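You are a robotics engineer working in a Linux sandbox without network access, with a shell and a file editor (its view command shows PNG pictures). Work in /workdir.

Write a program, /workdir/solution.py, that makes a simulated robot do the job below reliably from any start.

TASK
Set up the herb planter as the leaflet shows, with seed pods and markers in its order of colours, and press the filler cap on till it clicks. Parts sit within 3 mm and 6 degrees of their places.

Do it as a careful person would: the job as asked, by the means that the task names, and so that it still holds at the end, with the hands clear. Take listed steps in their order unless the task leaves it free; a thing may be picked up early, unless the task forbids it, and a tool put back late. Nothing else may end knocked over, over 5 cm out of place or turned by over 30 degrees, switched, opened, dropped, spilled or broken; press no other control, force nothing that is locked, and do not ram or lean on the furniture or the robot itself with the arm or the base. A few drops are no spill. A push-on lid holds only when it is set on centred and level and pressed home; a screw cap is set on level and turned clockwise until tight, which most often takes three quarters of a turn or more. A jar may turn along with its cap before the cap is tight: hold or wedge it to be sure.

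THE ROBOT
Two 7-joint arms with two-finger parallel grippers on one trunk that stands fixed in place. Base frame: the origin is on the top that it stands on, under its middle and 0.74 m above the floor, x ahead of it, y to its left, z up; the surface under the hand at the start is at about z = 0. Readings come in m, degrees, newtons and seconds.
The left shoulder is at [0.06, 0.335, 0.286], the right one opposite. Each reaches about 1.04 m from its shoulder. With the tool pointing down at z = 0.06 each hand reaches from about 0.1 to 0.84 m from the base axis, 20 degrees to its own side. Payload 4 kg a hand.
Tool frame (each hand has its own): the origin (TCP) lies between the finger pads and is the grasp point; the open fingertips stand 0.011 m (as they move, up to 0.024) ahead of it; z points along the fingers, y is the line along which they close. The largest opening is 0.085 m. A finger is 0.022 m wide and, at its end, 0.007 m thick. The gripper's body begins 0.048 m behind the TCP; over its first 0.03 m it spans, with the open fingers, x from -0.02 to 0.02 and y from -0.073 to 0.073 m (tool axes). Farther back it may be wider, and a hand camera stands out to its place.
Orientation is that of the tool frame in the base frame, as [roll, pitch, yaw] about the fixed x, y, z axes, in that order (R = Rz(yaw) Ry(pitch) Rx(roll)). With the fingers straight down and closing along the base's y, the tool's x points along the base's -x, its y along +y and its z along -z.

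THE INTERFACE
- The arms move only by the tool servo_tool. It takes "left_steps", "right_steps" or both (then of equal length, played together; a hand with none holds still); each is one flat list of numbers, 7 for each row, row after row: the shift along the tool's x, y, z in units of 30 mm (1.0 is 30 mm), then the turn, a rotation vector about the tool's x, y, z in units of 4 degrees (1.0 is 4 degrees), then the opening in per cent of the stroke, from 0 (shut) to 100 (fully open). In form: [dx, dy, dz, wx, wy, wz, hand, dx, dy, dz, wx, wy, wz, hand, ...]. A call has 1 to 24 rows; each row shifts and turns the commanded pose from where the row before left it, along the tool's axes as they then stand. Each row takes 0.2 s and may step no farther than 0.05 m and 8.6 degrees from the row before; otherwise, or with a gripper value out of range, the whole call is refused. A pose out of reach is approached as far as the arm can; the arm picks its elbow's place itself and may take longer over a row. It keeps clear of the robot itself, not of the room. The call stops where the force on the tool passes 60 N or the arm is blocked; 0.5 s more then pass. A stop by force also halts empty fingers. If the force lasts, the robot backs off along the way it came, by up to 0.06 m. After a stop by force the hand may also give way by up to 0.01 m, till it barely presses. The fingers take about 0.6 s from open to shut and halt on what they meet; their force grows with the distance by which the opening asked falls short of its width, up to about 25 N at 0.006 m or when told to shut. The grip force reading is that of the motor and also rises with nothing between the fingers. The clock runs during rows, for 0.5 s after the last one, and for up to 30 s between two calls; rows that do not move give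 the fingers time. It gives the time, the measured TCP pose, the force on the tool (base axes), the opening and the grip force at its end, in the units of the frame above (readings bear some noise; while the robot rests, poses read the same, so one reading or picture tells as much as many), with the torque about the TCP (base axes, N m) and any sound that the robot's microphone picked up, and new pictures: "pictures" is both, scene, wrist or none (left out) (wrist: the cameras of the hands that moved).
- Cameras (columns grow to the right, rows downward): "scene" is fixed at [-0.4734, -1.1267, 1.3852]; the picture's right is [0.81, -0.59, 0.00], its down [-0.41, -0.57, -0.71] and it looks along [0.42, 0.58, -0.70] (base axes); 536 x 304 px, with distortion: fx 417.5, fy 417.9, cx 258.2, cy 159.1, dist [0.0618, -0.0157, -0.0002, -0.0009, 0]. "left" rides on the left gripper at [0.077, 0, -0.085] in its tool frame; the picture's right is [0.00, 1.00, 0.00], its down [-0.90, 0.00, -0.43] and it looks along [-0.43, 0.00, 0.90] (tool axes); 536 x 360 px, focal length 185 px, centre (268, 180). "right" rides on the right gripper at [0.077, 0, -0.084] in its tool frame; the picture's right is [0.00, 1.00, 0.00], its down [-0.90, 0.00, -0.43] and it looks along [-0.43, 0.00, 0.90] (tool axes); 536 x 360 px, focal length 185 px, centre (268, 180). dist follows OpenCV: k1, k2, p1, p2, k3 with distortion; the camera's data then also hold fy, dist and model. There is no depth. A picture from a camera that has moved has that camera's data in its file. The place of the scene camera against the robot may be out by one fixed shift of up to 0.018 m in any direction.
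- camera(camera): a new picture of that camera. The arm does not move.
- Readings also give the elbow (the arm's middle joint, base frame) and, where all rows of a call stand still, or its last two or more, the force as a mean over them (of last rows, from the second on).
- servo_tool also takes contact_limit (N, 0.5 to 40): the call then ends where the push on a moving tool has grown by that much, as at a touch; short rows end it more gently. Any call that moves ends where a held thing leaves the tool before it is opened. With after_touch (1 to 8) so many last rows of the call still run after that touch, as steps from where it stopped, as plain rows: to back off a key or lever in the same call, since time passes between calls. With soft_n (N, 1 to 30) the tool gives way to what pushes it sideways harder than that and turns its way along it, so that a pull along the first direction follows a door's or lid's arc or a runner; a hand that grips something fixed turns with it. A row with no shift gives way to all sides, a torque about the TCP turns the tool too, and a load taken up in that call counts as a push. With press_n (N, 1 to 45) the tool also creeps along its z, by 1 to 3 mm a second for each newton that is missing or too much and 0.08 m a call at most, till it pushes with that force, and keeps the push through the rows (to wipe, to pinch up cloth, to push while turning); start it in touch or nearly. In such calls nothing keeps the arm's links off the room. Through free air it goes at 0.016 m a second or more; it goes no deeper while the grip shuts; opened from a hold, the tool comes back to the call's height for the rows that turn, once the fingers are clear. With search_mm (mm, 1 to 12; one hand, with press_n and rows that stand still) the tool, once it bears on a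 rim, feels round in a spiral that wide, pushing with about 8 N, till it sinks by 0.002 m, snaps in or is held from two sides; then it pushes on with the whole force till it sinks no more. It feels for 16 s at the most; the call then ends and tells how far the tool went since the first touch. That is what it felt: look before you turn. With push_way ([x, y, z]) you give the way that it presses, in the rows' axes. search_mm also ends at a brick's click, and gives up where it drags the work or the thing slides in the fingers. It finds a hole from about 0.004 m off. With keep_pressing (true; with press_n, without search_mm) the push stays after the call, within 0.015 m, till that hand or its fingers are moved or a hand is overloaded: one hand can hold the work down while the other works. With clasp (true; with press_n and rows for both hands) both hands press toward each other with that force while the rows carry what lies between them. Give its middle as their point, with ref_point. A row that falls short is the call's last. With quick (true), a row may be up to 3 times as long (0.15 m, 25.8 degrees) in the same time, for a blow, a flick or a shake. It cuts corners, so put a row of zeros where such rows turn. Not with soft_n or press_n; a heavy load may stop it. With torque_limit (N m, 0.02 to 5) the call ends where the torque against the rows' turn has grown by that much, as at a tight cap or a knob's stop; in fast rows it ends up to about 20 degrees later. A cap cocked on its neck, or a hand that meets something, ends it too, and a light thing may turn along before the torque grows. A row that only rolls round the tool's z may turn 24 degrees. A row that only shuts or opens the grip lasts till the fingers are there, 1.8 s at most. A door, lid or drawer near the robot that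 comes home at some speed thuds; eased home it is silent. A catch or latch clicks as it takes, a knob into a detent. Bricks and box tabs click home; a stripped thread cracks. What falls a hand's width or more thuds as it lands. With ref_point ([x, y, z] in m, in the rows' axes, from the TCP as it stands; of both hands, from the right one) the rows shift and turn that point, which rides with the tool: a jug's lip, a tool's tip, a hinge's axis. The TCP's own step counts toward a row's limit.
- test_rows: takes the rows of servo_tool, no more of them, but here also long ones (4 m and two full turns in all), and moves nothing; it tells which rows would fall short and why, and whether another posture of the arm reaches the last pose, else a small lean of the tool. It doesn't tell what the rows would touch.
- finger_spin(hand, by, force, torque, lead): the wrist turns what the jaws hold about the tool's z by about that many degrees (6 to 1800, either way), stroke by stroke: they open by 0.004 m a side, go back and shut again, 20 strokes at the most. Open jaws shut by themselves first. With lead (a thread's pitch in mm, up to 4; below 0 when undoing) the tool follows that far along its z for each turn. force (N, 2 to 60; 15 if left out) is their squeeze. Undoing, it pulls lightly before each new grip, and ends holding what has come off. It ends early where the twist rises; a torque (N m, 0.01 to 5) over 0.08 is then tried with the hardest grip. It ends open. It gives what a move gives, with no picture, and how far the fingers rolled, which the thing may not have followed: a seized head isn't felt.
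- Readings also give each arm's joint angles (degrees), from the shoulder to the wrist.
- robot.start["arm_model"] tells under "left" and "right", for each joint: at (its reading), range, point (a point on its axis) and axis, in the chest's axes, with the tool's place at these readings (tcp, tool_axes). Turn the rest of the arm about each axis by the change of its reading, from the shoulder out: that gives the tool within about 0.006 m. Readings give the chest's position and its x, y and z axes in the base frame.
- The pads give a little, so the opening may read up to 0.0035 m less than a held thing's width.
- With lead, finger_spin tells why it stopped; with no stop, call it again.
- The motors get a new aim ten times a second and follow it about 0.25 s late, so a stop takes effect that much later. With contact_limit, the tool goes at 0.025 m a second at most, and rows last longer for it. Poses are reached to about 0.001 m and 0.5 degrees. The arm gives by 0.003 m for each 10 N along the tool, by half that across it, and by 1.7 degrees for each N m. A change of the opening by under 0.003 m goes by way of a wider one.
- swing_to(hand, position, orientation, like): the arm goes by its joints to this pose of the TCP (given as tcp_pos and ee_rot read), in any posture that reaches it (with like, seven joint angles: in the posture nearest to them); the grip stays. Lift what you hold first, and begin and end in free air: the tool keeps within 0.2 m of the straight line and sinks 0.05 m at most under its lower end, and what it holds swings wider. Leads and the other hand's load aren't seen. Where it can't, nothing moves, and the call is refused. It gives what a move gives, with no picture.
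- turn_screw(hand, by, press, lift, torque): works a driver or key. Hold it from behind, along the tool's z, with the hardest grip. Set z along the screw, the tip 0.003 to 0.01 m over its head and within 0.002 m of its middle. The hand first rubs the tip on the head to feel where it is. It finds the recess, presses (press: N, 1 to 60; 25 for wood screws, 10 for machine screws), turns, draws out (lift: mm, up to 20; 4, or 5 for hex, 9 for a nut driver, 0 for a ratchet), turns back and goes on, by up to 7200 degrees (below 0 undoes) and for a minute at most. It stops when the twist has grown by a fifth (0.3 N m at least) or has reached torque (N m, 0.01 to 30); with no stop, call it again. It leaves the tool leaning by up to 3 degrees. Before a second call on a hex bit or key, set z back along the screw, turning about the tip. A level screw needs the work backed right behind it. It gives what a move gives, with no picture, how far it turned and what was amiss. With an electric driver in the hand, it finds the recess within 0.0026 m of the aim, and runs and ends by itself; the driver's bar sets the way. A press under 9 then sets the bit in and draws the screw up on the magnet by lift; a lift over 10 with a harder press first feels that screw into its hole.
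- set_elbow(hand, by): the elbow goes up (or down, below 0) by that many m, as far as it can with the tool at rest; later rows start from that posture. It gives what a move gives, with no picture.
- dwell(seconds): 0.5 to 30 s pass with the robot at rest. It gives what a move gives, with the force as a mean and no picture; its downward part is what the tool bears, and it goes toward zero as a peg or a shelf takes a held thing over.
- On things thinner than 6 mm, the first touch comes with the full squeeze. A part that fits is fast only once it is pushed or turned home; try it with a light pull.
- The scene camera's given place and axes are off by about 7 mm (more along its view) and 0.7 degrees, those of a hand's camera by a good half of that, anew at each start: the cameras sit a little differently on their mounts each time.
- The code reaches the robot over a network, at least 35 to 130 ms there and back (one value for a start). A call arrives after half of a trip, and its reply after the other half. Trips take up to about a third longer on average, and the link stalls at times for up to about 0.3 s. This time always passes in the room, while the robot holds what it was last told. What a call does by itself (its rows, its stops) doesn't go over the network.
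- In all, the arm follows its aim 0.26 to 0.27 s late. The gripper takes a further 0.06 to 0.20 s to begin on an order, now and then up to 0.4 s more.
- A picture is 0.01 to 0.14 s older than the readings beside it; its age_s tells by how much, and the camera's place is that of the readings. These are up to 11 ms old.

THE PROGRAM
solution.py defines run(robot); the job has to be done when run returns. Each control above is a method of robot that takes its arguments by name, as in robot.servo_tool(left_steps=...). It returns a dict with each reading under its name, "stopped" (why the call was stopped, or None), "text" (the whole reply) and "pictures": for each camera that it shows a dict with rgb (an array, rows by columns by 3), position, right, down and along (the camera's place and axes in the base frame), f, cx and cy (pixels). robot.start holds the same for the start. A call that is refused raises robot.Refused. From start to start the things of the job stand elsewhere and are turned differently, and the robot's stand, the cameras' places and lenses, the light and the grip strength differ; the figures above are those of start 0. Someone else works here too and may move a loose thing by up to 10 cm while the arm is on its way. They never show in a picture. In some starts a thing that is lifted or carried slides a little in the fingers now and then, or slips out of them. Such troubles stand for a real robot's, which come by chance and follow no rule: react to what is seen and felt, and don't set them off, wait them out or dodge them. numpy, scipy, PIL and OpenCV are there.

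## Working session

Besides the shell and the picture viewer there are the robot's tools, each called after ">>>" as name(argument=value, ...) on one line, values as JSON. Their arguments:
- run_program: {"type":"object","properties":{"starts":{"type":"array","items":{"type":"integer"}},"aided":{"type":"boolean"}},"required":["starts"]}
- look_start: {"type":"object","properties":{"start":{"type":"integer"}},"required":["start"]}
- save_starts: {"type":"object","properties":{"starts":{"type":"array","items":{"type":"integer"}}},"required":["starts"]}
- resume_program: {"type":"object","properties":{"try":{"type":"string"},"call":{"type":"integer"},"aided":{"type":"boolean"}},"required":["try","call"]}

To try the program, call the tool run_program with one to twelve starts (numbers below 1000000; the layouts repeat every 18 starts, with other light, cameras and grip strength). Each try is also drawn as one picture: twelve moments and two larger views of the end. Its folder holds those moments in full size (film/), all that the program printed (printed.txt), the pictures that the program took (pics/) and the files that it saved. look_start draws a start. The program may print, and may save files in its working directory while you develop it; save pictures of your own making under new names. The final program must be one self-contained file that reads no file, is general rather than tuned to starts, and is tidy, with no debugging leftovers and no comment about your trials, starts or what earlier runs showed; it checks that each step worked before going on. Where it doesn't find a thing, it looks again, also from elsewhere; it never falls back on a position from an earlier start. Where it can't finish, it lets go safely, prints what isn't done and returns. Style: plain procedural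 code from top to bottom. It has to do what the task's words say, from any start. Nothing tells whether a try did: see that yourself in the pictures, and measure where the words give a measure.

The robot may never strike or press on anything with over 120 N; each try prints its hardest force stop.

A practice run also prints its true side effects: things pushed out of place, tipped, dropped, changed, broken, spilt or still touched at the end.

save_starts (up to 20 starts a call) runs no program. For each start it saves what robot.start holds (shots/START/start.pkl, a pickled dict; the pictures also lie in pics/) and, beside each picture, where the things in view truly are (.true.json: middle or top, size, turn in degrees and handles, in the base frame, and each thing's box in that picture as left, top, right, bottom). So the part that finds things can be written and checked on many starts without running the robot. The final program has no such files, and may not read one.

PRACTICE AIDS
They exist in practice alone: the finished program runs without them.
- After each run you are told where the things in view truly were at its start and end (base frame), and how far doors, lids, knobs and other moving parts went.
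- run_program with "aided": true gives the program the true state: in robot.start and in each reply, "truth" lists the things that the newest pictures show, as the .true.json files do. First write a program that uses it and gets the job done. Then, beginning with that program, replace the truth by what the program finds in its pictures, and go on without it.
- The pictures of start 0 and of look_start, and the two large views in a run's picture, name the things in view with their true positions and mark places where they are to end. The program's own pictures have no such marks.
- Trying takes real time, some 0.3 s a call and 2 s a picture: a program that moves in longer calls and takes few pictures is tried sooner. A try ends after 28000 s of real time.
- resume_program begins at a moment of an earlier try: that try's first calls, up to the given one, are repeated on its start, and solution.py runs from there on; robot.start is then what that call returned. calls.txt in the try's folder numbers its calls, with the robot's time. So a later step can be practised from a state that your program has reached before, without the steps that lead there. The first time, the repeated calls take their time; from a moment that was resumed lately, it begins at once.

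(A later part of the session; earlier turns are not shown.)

```bash
cd /workdir && cat src/h_planning.py; cat ed.py
```

```text
# ---------------------------------------------------------------- planning

# Angles between the fingers and a part's axis: 0 takes it from its top, 90 from the side, 180 from its foot.
LEANS = (0, 10, 20, 30, 40, 45, 50, 60, 70, 80, 90, 100, 110, 120, 135, 150)
FULL_MARKS = 1.7


def open_seats(w, thing):
    """The seats that are free for a part, with no fallen part on them: column, foot and axes."""
    kind = thing['kind']
    fallen = solids_of_all(each for each in w['things'] if each['kind'] == kind and 'seat' not in each and each is not thing)
    seats = [(x, *seat_pose(w, kind, x)) for x in free_columns(w, kind) if belongs(w, thing, x)]
    return [(x, p, R) for x, p, R in seats
            if distance(fallen, points_in_hand(kind, (p, R)) + np.outer([0, 0.015, 0.03], UP)[:, None]).min() > 0.002]


def laid(thing, place, R):
    """A copy of a part that rests at a place with these axes."""
    trial = dict(thing, p=np.zeros(3), R=R)
    trial['p'] = place - np.r_[middle(trial)[:2], lowest(trial)]
    return trial


def hold_for(kind, spin, lean, across, low, lying):
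    """A part's foot and axes in the tool frame, for fingers that are spun about its axis and lean against it.

    The pads' deepest corner stays `low` above the foot, and off its axis by so much that the pads get a long
    hold and, where the part lies before or after, keep off the table.
    """
    top, inverted = corners(kind)[:, 2].max(), abs(lean) > 90
    side, slope = 1 if lean >= 0 else -1, 180 - abs(lean) if inverted else abs(lean)
    off = max(0.011 * (1 - slope / 45), -0.006)
    if lying:
        part = laid(new_thing(kind, np.zeros(3), np.eye(3)), np.zeros(3), turn([1, 0, 0], LYING[kind][0]))
        off = max(off, 0.022 * np.cos(np.radians(slope)) - to_world(part, UP * top)[2] + 0.0012)
        low = min(low, top - 0.007 - max(off, 0) * np.tan(np.radians(min(slope, 80))))
    R = pointing_down(spin, side * slope)
    corner = -side * turn(UP, spin)[:, 0] * off + UP * (0.004 if inverted else low)
    foot = R.T @ (R @ [side * 0.011, 0, fingertip(across)] - corner)
    return (foot + R[2] * top, R.T @ turn([1, 0, 0], 180)) if inverted else (foot, R.T)


def tool_pose(p, R, hold):
    """The tool's pose with the held part at (p, R); R may be a stack."""
    axes = R @ hold[1].T
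    return p - axes @ hold[0], axes


def lifted(p, R, gap, load=None, least=0.02):
    """The poses straight above at which the hand and its load are at cruising height."""
    points = hand_points(gap)[0] if load is None else np.vstack([hand_points(gap)[0], load])
    return p + UP * np.maximum(CRUISE + 0.014 - p[..., 2] - (R[..., 2, :] @ points.T).min(-1), least)[..., None]


def slant_cost(degrees):
    return abs(degrees) / 140 + 0.7 * ramp(abs(degrees), 40, 65)


def rate(w, hand, p, R, gaps, solids, load):
    """How good tool poses are to go straight down to and up from; minus infinity where they won't do."""
    top, slant = lifted(p, R, gaps[0], load), angle(R[..., 2], -UP)
    slack = np.minimum(ease(w, hand, p, R), ease(w, hand, top, R))
    room = np.where((slack > 0) & (slant < 70), 0.008, 0)
    for at, gap, carried in ((p, gaps[1], None), (p, gaps[0], None), (p + UP * 0.012, gaps[1], None),
                             (p + UP * 0.036, gaps[1], None), (top, gaps[1], load)):
        some = room > 0.0004
        if some.any():
            room[some] = np.minimum(room[some], clearance(w, hand, at[some], R[some], gap, solids, carried))
    score = np.where(room > 0.0004, np.sqrt(ramp(room, 0, 0.008)) + 0.7 * ramp(slack, 0, 20), -np.inf)
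    for failed_hand, failed_p, failed_R in w['failed']:
        similar = (np.linalg.norm(p - failed_p, axis=1) < 0.02) & (angle(R[..., 0], failed_R[:, 0]) < 25)
        score -= 1.0 * similar * (failed_hand == hand)
    return score - slant_cost(slant) - 2 * abs(R[:, 2, 1])


def best_setting(w, hand, thing, hold, across, p, R):
    """The best way to set a held part down at (p, R), or so that it looks the same: its score and the part's axes."""
    spins = np.arange(0, 360, 15 if thing['kind'] in ROUND else 180 if thing['kind'] == 'marker' else 360)
    axes = R @ turn(UP, spins)
    score = rate(w, hand, *tool_pose(p, axes, hold), (across, across + 0.008), obstacles(w, hand, thing, True),
                 points_in_hand(thing['kind'], hold)) - 0.5 * (spins > 0) * (thing['kind'] == 'marker')
    return score.max(), axes[score.argmax()]


def surroundings(w, hand, thing):
    """What the fingers have to keep clear of when they take a part; they can slide over a very low step."""
    floor = np.clip(lowest(thing) - 0.0005, 0, FLOORS[1] + floor_at(w, middle(thing)))
    return [half_space(UP * floor, UP)] + [
        (centre, axes, half, radius) for centre, axes, half, radius in obstacles(w, hand, thing, True) + low_things(w)
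        if centre[2] + abs(axes[2]) @ (half + [radius, radius, 0]) > floor + 0.0025]


def grasps(w, thing, hand, lean, lying):
    """Yields the ways in which a hand can pick a part up at this lean: the best spin for each opening."""
    kind = thing['kind']
    across, low = np.divide(GRIPS[kind], 1000)
    across = across if abs(lean) <= 90 else 2 * corners(kind)[:, 0].max() - 0.0005
    sides = [(spin, across, low, 0) for spin in dict(deck=(90, 270), marker=(0, 180)).get(kind, (0,))]
    if kind == 'marker':
        sides += [(spin, 0.0315, low, 0.4) for spin in (90, 270)]
    if kind in WAISTS and abs(tilt(thing) - 90) < 45 and 70 <= abs(lean) <= 90:
        sides.append((0, *np.divide(WAISTS[kind], 1000), 0.3))
    axes = thing['R'] @ turn(UP, np.arange(0, 360, 15 if kind in ROUND else 360))
    solids = surroundings(w, hand, thing)
    for spin, across, low, cost in sides:
        hold = hold_for(kind, spin, lean, across, low, lying)
        p, R = tool_pose(thing['p'], axes, hold)
        for spare, narrow in ((0.026, 0), (0.012, 0.3)):
            gap = min(across + spare, OPEN)
            score = rate(w, hand, p, R, (across, gap), solids, points_in_hand(kind, hold)) - cost - narrow
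            if score.max() > -np.inf:
                yield dict(score=score.max(), hand=hand, thing=thing, hold=hold, across=across, gap=gap,
                           spin=thing['R'].T @ axes[score.argmax()], lean=lean)
            if score.max() > 1.3 - cost - slant_cost(tilt(thing) - abs(lean)):
                break


def plan_move(w, tasks, tried):
    """The best grasp for one of the tasks, each a part and its goals (column, foot, axes); 'total' is its score.

    `tried` keeps the grasps that have been worked out for these parts.
    """
    options, best = [], dict(total=-np.inf)
    for lean, (thing, goals) in itertools.product(LEANS, (task for task in tasks if task[1])):
        tilts = np.array([tilt(thing), angle(goals[0][2][:, 2], UP)])
        if abs(tilts - lean).max() < 68:
            options += [(slant_cost(tilts - lean), hand, signed, thing, goals, (abs(tilts - 90) < 45).any())
                        for hand in HANDS for signed in dict.fromkeys((lean, -lean))]
    options.sort(key=lambda option: option[0].sum() + 0.05 * is_at(w, option[1], *w['park'][option[1]]))
    for costs, hand, lean, thing, goals, lying in options:
        if best['total'] > 2 * FULL_MARKS - 0.25 - costs.sum():
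            break
        key = id(thing), hand, lean, lying and thing['kind'] in LYING
        if key not in tried:
            tried[key] = list(grasps(w, thing, *key[1:]))
        for grasp in tried[key]:
            for goal in goals:
                if grasp['score'] + FULL_MARKS - costs[1] > best['total'] + 0.15:
                    total = grasp['score'] + best_setting(w, hand, thing, grasp['hold'], grasp['across'], *goal[1:])[0]
                    if total > best['total']:
                        best = dict(grasp, total=total, goal=goal)
    return best


def neighbours(w, thing):
    return solids_of_all(each for each in w['things'] if each is not thing) + fixtures(w)


def free_places(w, thing):
    """A few spots just over flat, roomy places at a handy distance from a shoulder, and that shoulder's bearing."""
    room, places = distance(neighbours(w, thing), w['flat'] + 0.02 * UP, 0.3), []
    for hand in HANDS:
        out = (w['flat'] - w['arm'][hand]['shoulder'])[:, :2]
        score = np.where(room > 0.05, np.minimum(room, 0.14) - 0.4 * abs(np.linalg.norm(out, axis=1) - 0.42), -np.inf)
        score -= 0.1 * np.linalg.norm(w['flat'] - thing['p'], axis=1)
        for _ in range(3):
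            if score.max(initial=-np.inf) > -np.inf:
                best = score.argmax()
                places.append((score[best], w['flat'][best] + 0.002 * UP, np.degrees(np.arctan2(*out[best, ::-1]))))
                score[np.linalg.norm(w['flat'] - w['flat'][best], axis=1) < 0.1] = -np.inf
    return [place[1:] for place in sorted(places, key=lambda place: -place[0])]


def stopovers(w, thing, lying):
    """Copies of a part that stand or lie at free places. Markers and gauge are too slim to be stood up."""
    kind = thing['kind']
    if kind == 'deck' if lying else kind in ('marker', 'gauge'):
        return []
    yaws = (-90, -45, -135, 0, 180) if lying else (0,) if kind in ROUND else (0, 90, 180, 270)
    stops = [laid(thing, place, turn(UP, bearing + yaw) @ turn([1, 0, 0], LYING[kind][0] if lying else 0))
             for place, bearing in free_places(w, thing) for yaw in yaws]
    return [stop for stop in stops if distance(neighbours(w, thing), points_in_hand(kind, (stop['p'], stop['R']))).min() > 0.015]


def plan_step(w, things):
    """The next move for one of these parts: to its seat, or to a stopover from which the seat is easier to reach."""
    tried = {}
    best = plan_move(w, [(thing, open_seats(w, thing)) for thing in things], tried)
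    worth = best['total']
    movable = [thing for thing in things if open_seats(w, thing) or floor_at(w, middle(thing))]
    for lying, thing in itertools.product((False, True), movable):
        for stop in stopovers(w, thing, lying) if worth < (1.1 if lying else 1.6) else []:
            first = plan_move(w, [(thing, [(None, stop['p'], stop['R'])])], tried)
            value = first['total'] - 0.3 - 0.4 * lying - 0.3 * thing.get('moves', 0)
            if value > worth:
                onward = [[(x, *seat_pose(w, thing['kind'], x)) for x in free_columns(w, thing['kind']) if belongs(w, thing, x)]]
                if lying and thing['kind'] not in ('marker', 'gauge'):
                    onward.append([(None, np.r_[middle(stop)[:2], lowest(stop)], np.eye(3))])
                second = plan_move(w, [(stop, goals) for goals in onward], {})['total']
                value = -np.logaddexp(-4 * value, -4 * second) / 4
            if value > worth:
                best, worth = first, value
            if worth > (1.3 if lying else 1.6):
                break
    return best if 'goal' in best else None


def pinches(thing):
    """Yields all rough holds on two opposite sides of a part, however it lies: width, tool pose and merit."""
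    low, high = corners(thing['kind']).min(0), corners(thing['kind']).max(0)
    steps = np.linspace(low + 0.0002, high - 0.0002, 21).T
    body = to_world(thing, np.stack(np.meshgrid(*steps), -1).reshape(-1, 3))
    body, centre = body[distance(solids_of(thing), body) < 0.0002], middle(thing)
    for R in pointing_down(*np.transpose(list(itertools.product(range(0, 360, 15), (0, -25, 25))))):
        x, y, z = ((body - centre) @ R).T
        for aside, depth in itertools.product(np.arange(-0.024, 0.025, 0.006), (0.003, 0.006, 0.01, 0.015, 0.022)):
            tip = z[abs(x - aside) < 0.011].min(initial=1) + depth
            inner, outer = ((abs(x - aside) < 0.011 + more) & (z < tip + more) for more in (-0.0015, 0.0015))
            if not inner.any() or np.ptp(y[outer]) > min(np.ptp(y[inner]) + 0.002, OPEN - 0.012):
                continue
            across, mid = np.ptp(y[outer]), (y[outer].min() + y[outer].max()) / 2
            a, b = (np.c_[x, z][outer & (side * (y - mid) > across / 2 - 0.0015)] for side in (-1, 1))
            skew = np.linalg.norm(np.maximum(np.maximum(a.min(0) - b.max(0), b.min(0) - a.max(0)), 0)) / (across + 0.001)
            if skew < 0.3 and across > 0.003:
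                yield across, centre + R @ [aside, mid, tip - fingertip(across)], R, 30 * depth - 15 * abs(aside) - 2 * skew


def plan_lift(w, thing):
    """The best way to pinch a part that lies awkwardly and to set it down, as it is, at a free place."""
    holds, options = list(pinches(thing)), []
    for hand, size in itertools.product(HANDS, {round(hold[0] / 0.003) for hold in holds}):
        across, p, R, merit = map(np.array, zip(*(hold for hold in holds if round(hold[0] / 0.003) == size)))
        gap = across.max() + 0.008
        score = rate(w, hand, p, R, (across.mean(), gap), surroundings(w, hand, thing), None) + merit
        k = score.argmax()
        options.append(dict(total=score[k], hand=hand, thing=thing, across=across[k], gap=gap, spin=np.eye(3), rough=True,
                            lean=0,  # DEV
                            hold=(R[k].T @ (thing['p'] - p[k]), R[k].T @ thing['R'])))
    for plan in sorted((plan for plan in options if plan['total'] > -np.inf), key=lambda plan: -plan['total']):
        for (place, _), yaw in itertools.product(free_places(w, thing), (0, 90, 180, 270)):
            stop = laid(thing, place, turn(UP, yaw) @ thing['R'])
            if best_setting(w, plan['hand'], thing, plan['hold'], plan['across'], stop['p'], stop['R'])[0] > 0.3:
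                return dict(plan, goal=(None, stop['p'], stop['R']))
    return None


def best_touch(w, points, but, leans=(0,)):
    """The best hand and pose for shut fingertips at the first point, and on to the others: score, hand, p and R."""
    R = pointing_down(*np.transpose(list(itertools.product(range(0, 360, 15), leans))))
    tip = R[..., 2] * fingertip(0) - R[..., 0] * 0.011 * np.sign(R[:, 2, :1].round(3))
    options = []
    for hand in HANDS:
        score = np.min([rate(w, hand, point - tip, R, (0, 0), obstacles(w, hand, thing, True) + low_things(w), None)
                        for point, thing in zip(points, but)], axis=0)
        options.append((score.max(), hand, points[0] - tip[score.argmax()], R[score.argmax()]))
    return max(options, key=lambda option: option[0])


def plan_nudge(w, thing):
    """The best way to push or drag a part toward free room with shut fingertips: hand, pose and shift."""
    body, centre = points_in_hand(thing['kind'], (thing['p'], thing['R'])), middle(thing)
    around, options = neighbours(w, thing) + low_things(w), []
    for way in turn(UP, range(0, 360, 30))[:, :, 0]:
        shift = 0.05 * way
        end, path = centre + shift, body + np.outer([0.3, 0.6, 1], shift)[:, None]
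        if distance(around, path).min() < min(distance(around, body).min(), 0) - 0.002 or end[0] < w['table'][0][0] + 0.05:
            continue
        reach = min(abs(np.linalg.norm((end - w['arm'][hand]['shoulder'])[:2]) - 0.42) for hand in HANDS)
        gain = 20 * (distance(neighbours(w, thing), end, 0.08) + min(off_edges(w, end), 0.04) - reach)
        behind = centre + way * (((body - centre) @ way).min() - 0.016)
        behind[2] = max(floor_at(w, behind), FLOORS[1] * (distance(w['boards'], behind * [1, 1, 0]) < 0.013)) + 0.003
        for start, but, cost in ((behind, None, 4 * (behind[2] > centre[2] + 0.003)), (crown(thing) + 0.002 * UP, thing, 0.3)):
            score, *touch = best_touch(w, [start, start + shift], [but, thing], (0, -25, 25, -45, 45))
            options.append((score + gain - cost, *touch, shift))
    best = max(options, key=lambda option: option[0], default=(-np.inf,))
    return best[1:] if best[0] > -np.inf else None
def sub(f,*pairs):
    s=open('/workdir/src/'+f).read()
    for a,b in zip(pairs[::2],pairs[1::2]):
        assert s.count(a)==1,(f,a,s.count(a));s=s.replace(a,b)
    open('/workdir/src/'+f,'w').write(s)
def swap(f,start,end,new):
    s=open('/workdir/src/'+f).read();a=s.index(start);b=s.index(end,a+1) if end else len(s)
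    open('/workdir/src/'+f,'w').write(s[:a]+new+s[b:])
```

```bash
cd /workdir && cat src/i_handling.py src/k_job.py
```

```text
# ---------------------------------------------------------------- handling

def holding(w, hand):
    across = w['held'][hand]['across']
    return bool(max(across - 0.005, 0.002) < width(w, hand) < across + 0.004)


def rise(w, hand, slow=0.025):
    """Straight up to cruising height, gently for the first stretch; away from the other arm if that is in the way."""
    p, R = pose(w, hand)
    top = lifted(p, R, width(w, hand), load_points(w, hand), 0)
    if top[2] > p[2] + 0.001:
        clear = p + UP * min(slow, top[2] - p[2])
        if not follow(w, hand, line((p, R), clear, R, 0.007) + line((clear, R), top, R, 0.025)) and not w['read']['stopped']:
            go(w, hand, top + 0.03 * unit((p - w['arm'][other(hand)]['shoulder']) * [1, 1, 0]), R, step=0.01)


def let_go(w, hand):
    w['held'].pop(hand, None)
    grip(w, hand, min(width(w, hand) + 0.008, OPEN))
    rise(w, hand)


def open_wide(w, hand, p, R):
    """Has the fingers open out of the camera's way where a pose leaves room for that."""
    roomy = clearance(w, hand, p[None], R[None], OPEN, obstacles(w, hand))[0] > 0.006
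    w['gap'][hand] = OPEN if roomy else w['gap'][hand]


def hover(w, hand, p, R, load):
    """Travels to cruising height over a pose; tells whether the hand is there and can go down and up again."""
    top = lifted(p, R, w['gap'][hand], load)
    if not (park(w, other(hand)) and travel(w, hand, top, R)):
        return False
    return reachable(w, hand, [(p + (top - p) * t, R) for t in (0.75, 0.5, 0.25, 0, 0.25, 0.5, 0.75, 1)])


def pick(w, plan):
    """Picks a part up as planned, looking at it on the way down; tells whether it is in the hand."""
    hand, thing, gap = plan['hand'], plan['thing'], plan['gap']
    log('PICK', name(thing), hand, 'lean', plan['lean'], 'total %.1f' % plan['total'], thing['p'], 'tilt %.0f' % tilt(thing), 'goal', plan['goal'][0], 't', w['read']['t'])  # DEV
    p, R = tool_pose(thing['p'], thing['R'] @ plan['spin'], plan['hold'])
    load = points_in_hand(thing['kind'], plan['hold'])
    w['gap'][hand] = gap
    open_wide(w, hand, lifted(p, R, gap, load), R)
    if not hover(w, hand, p, R, load):
        log('NO HOVER')  # DEV
        w['failed'].append((hand, p, R))
        return False
    for near in (False, True):
        if near:
            w['gap'][hand] = gap
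            go(w, hand, np.r_[p[:2], pose(w, hand)[0][2]], R)
            go(w, hand, np.r_[p[:2], highest(thing) + 0.008 - (hand_points(gap)[0] @ R[2]).min()], R, step=0.015)
        doubtful = check_parts(w, look(w, hand), thing)
        audit(w, [thing])  # DEV
        if doubtful:
            w['failed'] += [(hand, p, R)] * any(each is thing for each in doubtful)
            rise(w, hand)
            look_again(w, doubtful)
            return False
        p, R = tool_pose(thing['p'], thing['R'] @ plan['spin'], plan['hold'])
    if highest(thing) - lowest(thing) < 0.01:
        # The pads would ride over so flat a part unless their tips graze what it lies on.
        p[2] = lowest(thing) - 0.0005 - (hand_points(plan['across'])[0] @ R[2]).min()
    settle(w, hand, p, R, 0.0007)
    if go(w, hand, p, R, step=0.005, contact_limit=4):
        settle(w, hand, p, R, 0.0007, 3)
    if pose(w, hand)[0][2] < p[2] + 0.0035:
        at, axes = pose(w, hand)
        hold = np.where([1, 0, 1], axes.T @ (thing['p'] - at), plan['hold'][0]), plan['hold'][1] @ plan['spin'].T
        thing.update(across=plan['across'], origin=(thing['p'], thing['R']), hold=hold, first_hold=hold)
        w['held'][hand] = thing
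        grip(w, hand, 0)
        if plan.get('rough'):
            thing['across'] = width(w, hand) + 0.001
        if holding(w, hand):
            rise(w, hand, DEPTHS[thing['kind']][0] / 1000 + 0.01)
            return True
        del w['held'][hand]
        grip(w, hand, gap)
    log('PICK FAILED')  # DEV
    w['failed'].append((hand, p, R))
    rise(w, hand)
    look_again(w, [thing])
    return False


def measure_hold(w, hand, view, suspicious):
    """Finds how the part sits between the pads: mostly it only slides along the fingers, but it can also swivel."""
    thing, (p, R) = w['held'][hand], view['tool']

    def attempt(give, x, z, swivel):
        swung, hold = R @ turn([0, 1, 0], swivel), thing['first_hold']
        trial = dict(thing, p=p + R @ [x, 0, z] + swung @ hold[0], R=swung @ hold[1])
        fit(w, [trial], [view], (4, 3, 2, 1.5), give=give, but=[thing], axes=R)
        return trial

    def best_of(give, *starts):
        return max((attempt(give, *start) for start in itertools.product(*starts)), key=lambda trial: trial['match'])
    best = best_of((0.01, 0.01, 3, 0.01, 0.01, 0.01), [0], (0, 0.003, 0.007), [0])
    slid = free = best  # DEV
    if suspicious or best['match'] < 0.5:
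        free = best_of((2, 0.2, 2, 0.3, 3, 0.3), (-0.005, 0, 0.005), (0, 0.005, 0.01), (-12, 0, 12))
        if free['seen'] > 50 and free['match'] > best['match'] + 0.2 * (not suspicious):
            best = free
    thing.update(p=p + R @ thing['hold'][0], R=R @ thing['hold'][1])
    log('  hold', name(thing), 'match %.2f %d' % (best['match'], best['seen']), 'shift', np.round(R.T @ (best['p'] - thing['p']) * 1000, 1), np.round(Rotation.from_matrix(R.T @ best['R'] @ thing['R'].T @ R).as_rotvec(degrees=True), 1), 'slid %.2f free %.2f' % (slid['match'], free['match']), np.round(R.T @ (free['p'] - thing['p']) * 1000, 1), round(angle(free['R'][:, 2], slid['R'][:, 2]), 1))  # DEV
    audit(w, [thing, slid, free])  # DEV
    if best['match'] > 0.4:
        thing.update(p=best['p'], R=best['R'], hold=(R.T @ (best['p'] - p), R.T @ best['R']))


def lower(w, hand, p, R, short):
    """Goes down till the part bears, and hops about where that is on a rim; tells whether it came down to p."""
    kind = w['held'][hand]['kind']
    hops = np.array(list(itertools.product(range(-4, 5), repeat=2))) * HOPS[kind]
    for hop in sorted((hop for hop in hops if np.hypot(*hop) < 3.25), key=lambda hop: np.hypot(*hop)):
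        aim = p + known(w, 'tank')['R'][:, :2] @ hop / 1000
        settle(w, hand, aim, R)
        go(w, hand, aim - UP * 0.008, R, step=0.003, contact_limit=4)
        at = pose(w, hand)[0]
        log('  lower', np.round(hop, 1), np.round((at - p) * 1000, 1))  # DEV
        if not holding(w, hand):
            return False
        if at[2] < p[2] + short:
            if kind in ('deck', 'cup', 'pod', 'dome'):
                centre = p if kind == 'cup' else aim
                go(w, hand, np.r_[centre[:2], at[2] + 0.0007], R)
                settle(w, hand, centre, R)
            return holding(w, hand)
        go(w, hand, at + UP * 0.003, R)
    return False


def put(w, hand, p, R, depth=45, short=30):
    """Brings the held part over the pose (p, R) and lowers it there, `depth` mm deep into its seat."""
    thing, caught = w['held'][hand], False
    for _ in range(3):
        score, axes = best_setting(w, hand, thing, thing['hold'], thing['across'], p, R)
        if score == -np.inf or not holding(w, hand):
            return False
        log('PUT', name(thing), 'score %.1f' % score, p)  # DEV
        at, to = tool_pose(p, axes, thing['hold'])
        if hover(w, hand, at, to, load_points(w, hand)) and holding(w, hand):
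            measure_hold(w, hand, look(w, hand), caught)
            at, to = tool_pose(p, axes, thing['hold'])
            if rate(w, hand, at[None], to[None], [thing['across']] * 2, obstacles(w, hand), None)[0] == -np.inf:
                continue
            go(w, hand, np.r_[at[:2], pose(w, hand)[0][2]], to, step=0.012)
            go(w, hand, at + UP * (depth + 4) / 1000, to, step=0.012)
            if holding(w, hand) and lower(w, hand, at, to, short / 1000):
                thing.update(p=p, R=axes, since=w['read']['t'])
                return True
            caught = True
            rise(w, hand, depth / 1000)
        w['failed'] += [(hand, at, to)] * holding(w, hand)
    return False


def set_aside(w, hand):
    """Puts the held part down where it came from or at a free place, and lets go of it."""
    thing = w['held'][hand]
    stops = stopovers(w, thing, False) + stopovers(w, thing, True)
    for p, R in [thing['origin']] + [(stop['p'], stop['R']) for stop in stops]:
        if not holding(w, hand) or put(w, hand, p, R):
            break
    else:
        p, R = pose(w, hand)
        for place, _ in free_places(w, thing):
            if travel(w, hand, np.r_[place[:2], p[2]], R):
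                break
        go(w, hand, pose(w, hand)[0] * [1, 1, 0], step=0.005, contact_limit=3)
    let_go(w, hand)


def press(w, hand, tries):
    """Presses straight down till a click is heard; each try is a force and how widely to feel about."""
    for force, feel in tries:
        if not w['clicked'] and (hand not in w['held'] or holding(w, hand)):
            rest(w, hand, 6, press_n=force, push_way=(-pose(w, hand)[1][2]).tolist(), **dict(search_mm=feel) if feel else {})
            w['clicked'] = 'snap' in w['heard']


def touch(w, hand, p, R):
    """Brings shut fingertips down to a pose, till they bear; tells whether the hand could go there."""
    there = hover(w, hand, p, R, None)
    if there:
        grip(w, hand, 0)
        go(w, hand, p + UP * 0.012, R, step=0.012, contact_limit=5)
        settle(w, hand, p, R)
        go(w, hand, p - UP * 0.012, R, step=0.003, contact_limit=3)
    w['failed'].append((hand, p, R))
    return there


def press_with_fingertips(w, cap):
    """Presses on a cap that lies in its seat."""
    score, hand, p, R = best_touch(w, [crown(cap)], [cap])
    log('FINGERTIPS', hand, score)  # DEV
    if score > -np.inf and touch(w, hand, p, R):
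        press(w, hand, ((16, 0), (24, 0), (34, 0)))
        rise(w, hand)


def nudge(w, thing):
    """Shifts a part that can't be gripped where it lies, and looks where it is then."""
    plan = plan_nudge(w, thing)
    log('NUDGE', name(thing), middle(thing), 'tilt %.0f' % tilt(thing), plan and (plan[0], plan[1].round(3).tolist(), round(angle(plan[2][:, 2], -UP)), plan[3].round(3).tolist()))  # DEV
    if plan and touch(w, *plan[:3]):
        hand, _, R, shift = plan
        start = pose(w, hand)
        play(w, hand, line(start, start[0] + shift, R, 0.005), press_n=3, push_way=(-R[2]).tolist(), contact_limit=6)
        rise(w, hand)
    look_again(w, [thing])
# ---------------------------------------------------------------- the job

# Seconds after which no further move is begun.
TIME_LIMIT = 4500


def follow_deck(w):
    """Fits the deck, which has some play in the tank, to the latest views of it; the seats move along."""
    deck = known(w, 'deck')
    views = [view for view in w['views'] if view['time'] >= deck['since'] and
             np.linalg.norm(camera(w, view)[0] - deck['p']) < 0.3][-5:]
    before = deck['p']  # DEV
    fit(w, [deck], views, (2, 1.5), give=(1, 1, 0.3, 0.01, 0.01, 0.5))
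    level(deck, deck['p'][2])
    for thing in w['things']:
        if 'seat' in thing and thing is not deck:
            thing['p'], thing['R'] = seat_pose(w, thing['kind'], thing['seat'])
    log('  deck', np.round((deck['p'] - before) * 1000, 1), np.round((deck['p'] - known(w, 'tank')['p']) * 1000, 1), '%.2f' % deck['match'])  # DEV


def inspect(w, things, views=()):
    """Looks whether parts that count as seated are, unless these views show it; finds those that aren't."""
    doubtful = [thing for thing in things if not views or not sits(w, thing, views)]
    if doubtful:
        views = look_over(w, doubtful, 3, views, most=4)
    if things[0]['kind'] != 'deck':
        follow_deck(w)
    amiss = [thing for thing in doubtful if not sits(w, thing, views_of(w, views, crown(thing), 4, [thing]))]
    audit(w, things)  # DEV
    for thing in amiss:
        log('NOT SEATED', name(thing))  # DEV
        del thing['seat']
    if amiss:
        look_again(w, amiss)
    elif things[0]['kind'] == 'deck':
        follow_deck(w)


def carry_out(w, plan):
    """Takes one part to its seat or to a stopover."""
    hand, thing, (column_x, p, R) = plan['hand'], plan['thing'], plan['goal']
    if not pick(w, plan):
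        return
    w['heard'], thing['moves'] = '', thing.get('moves', 0) + 1
    placed = put(w, hand, p, R, *() if column_x is None else DEPTHS[thing['kind']])
    if placed and column_x is not None:
        if thing['kind'] == 'cap':
            press(w, hand, ((14, 0), (17, 4), (20, 0)))
        let_go(w, hand)
        thing['seat'] = column_x
        if not is_done(w, thing['kind']):
            open_wide(w, hand, *pose(w, hand))
            grip(w, hand, w['gap'][hand])
            inspect(w, [thing], [look(w, hand)])
    elif placed:
        let_go(w, hand)
        if plan.get('rough'):
            look_again(w, [thing])
    elif holding(w, hand):
        log('PUT FAILED, held')  # DEV
        set_aside(w, hand)
        look_again(w, [thing])
    else:
        log('PUT FAILED, lost')  # DEV
        let_go(w, hand)
        forget(w, thing)
        search(w, pose(w, hand)[0])


def dislodge(w, thing, lift):
    """Gets a part out of a place where no proper grasp is to be had."""
    plan = plan_lift(w, thing) if lift else None
    if plan:
        log('LIFT', name(thing), plan['across'])  # DEV
        carry_out(w, plan)
    else:
        nudge(w, thing)


def is_done(w, kind):
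    return len(seated(w, kind)) == STEPS[kind] and (kind != 'cap' or w['clicked'])


def do_step(w, kind):
    """Installs all parts of one kind; tells whether they are all in place."""
    w['step'], in_vain = kind, 0
    for _ in range(6 * STEPS[kind] + 16):
        if is_done(w, kind) and kind != 'cap':
            inspect(w, seated(w, kind))
        if is_done(w, kind) or in_vain > 9 or w['read']['t'] > TIME_LIMIT:
            break
        loose = [thing for thing in w['things'] if thing['kind'] == kind and 'seat' not in thing]
        plan = plan_step(w, loose)
        if plan and (plan['total'] > 0.5 or in_vain > 1):
            in_vain = 0
            carry_out(w, plan)
        elif loose:
            log('NO PLAN', kind, plan and plan['total'])  # DEV
            if in_vain:
                stuck = [thing for thing in loose if open_seats(w, thing) or floor_at(w, middle(thing))] or loose
                dislodge(w, stuck[in_vain % len(stuck)], in_vain % 3 > 0)
            else:
                look_again(w, loose)
            in_vain += 1
        elif kind == 'cap' and seated(w, kind):
            press_with_fingertips(w, known(w, kind))
            if not w['clicked']:
                del known(w, kind)['seat']
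                look_again(w, [known(w, kind)])
        else:
            w['lost'], in_vain = len(missing(w)) - 1, in_vain + 5
            search(w)
    return is_done(w, kind)


def set_up(w):
    if not first_look(w):
        print('The planter, its leaflet or the walls round them were not found.')
        return
    w['order'] = colour_order(w)
    if not w['order']:
        print('The order of colours could not be read from the leaflet.')
        return
    take_stock(w)
    for kind in (*STEPS, 'marker'):
        if not do_step(w, kind):
            log('STEP FAILED', kind)  # DEV
            return


def run(robot):
    w = begin(robot)
    try:
        set_up(w)
    except robot.Refused as refusal:
        print('A move was refused:', refusal)
    for hand in HANDS:
        if hand in w['held']:
            set_aside(w, hand)
        park(w, hand)
    undone = [f'{count - len(seated(w, kind))} x {kind}' for kind, count in STEPS.items() if len(seated(w, kind)) < count]
    undone += ['click of the cap'] * (not w['clicked'])
    print('Not done: ' + ', '.join(undone) if undone else 'The planter is set up.')
    finish(w)  # DEV
```

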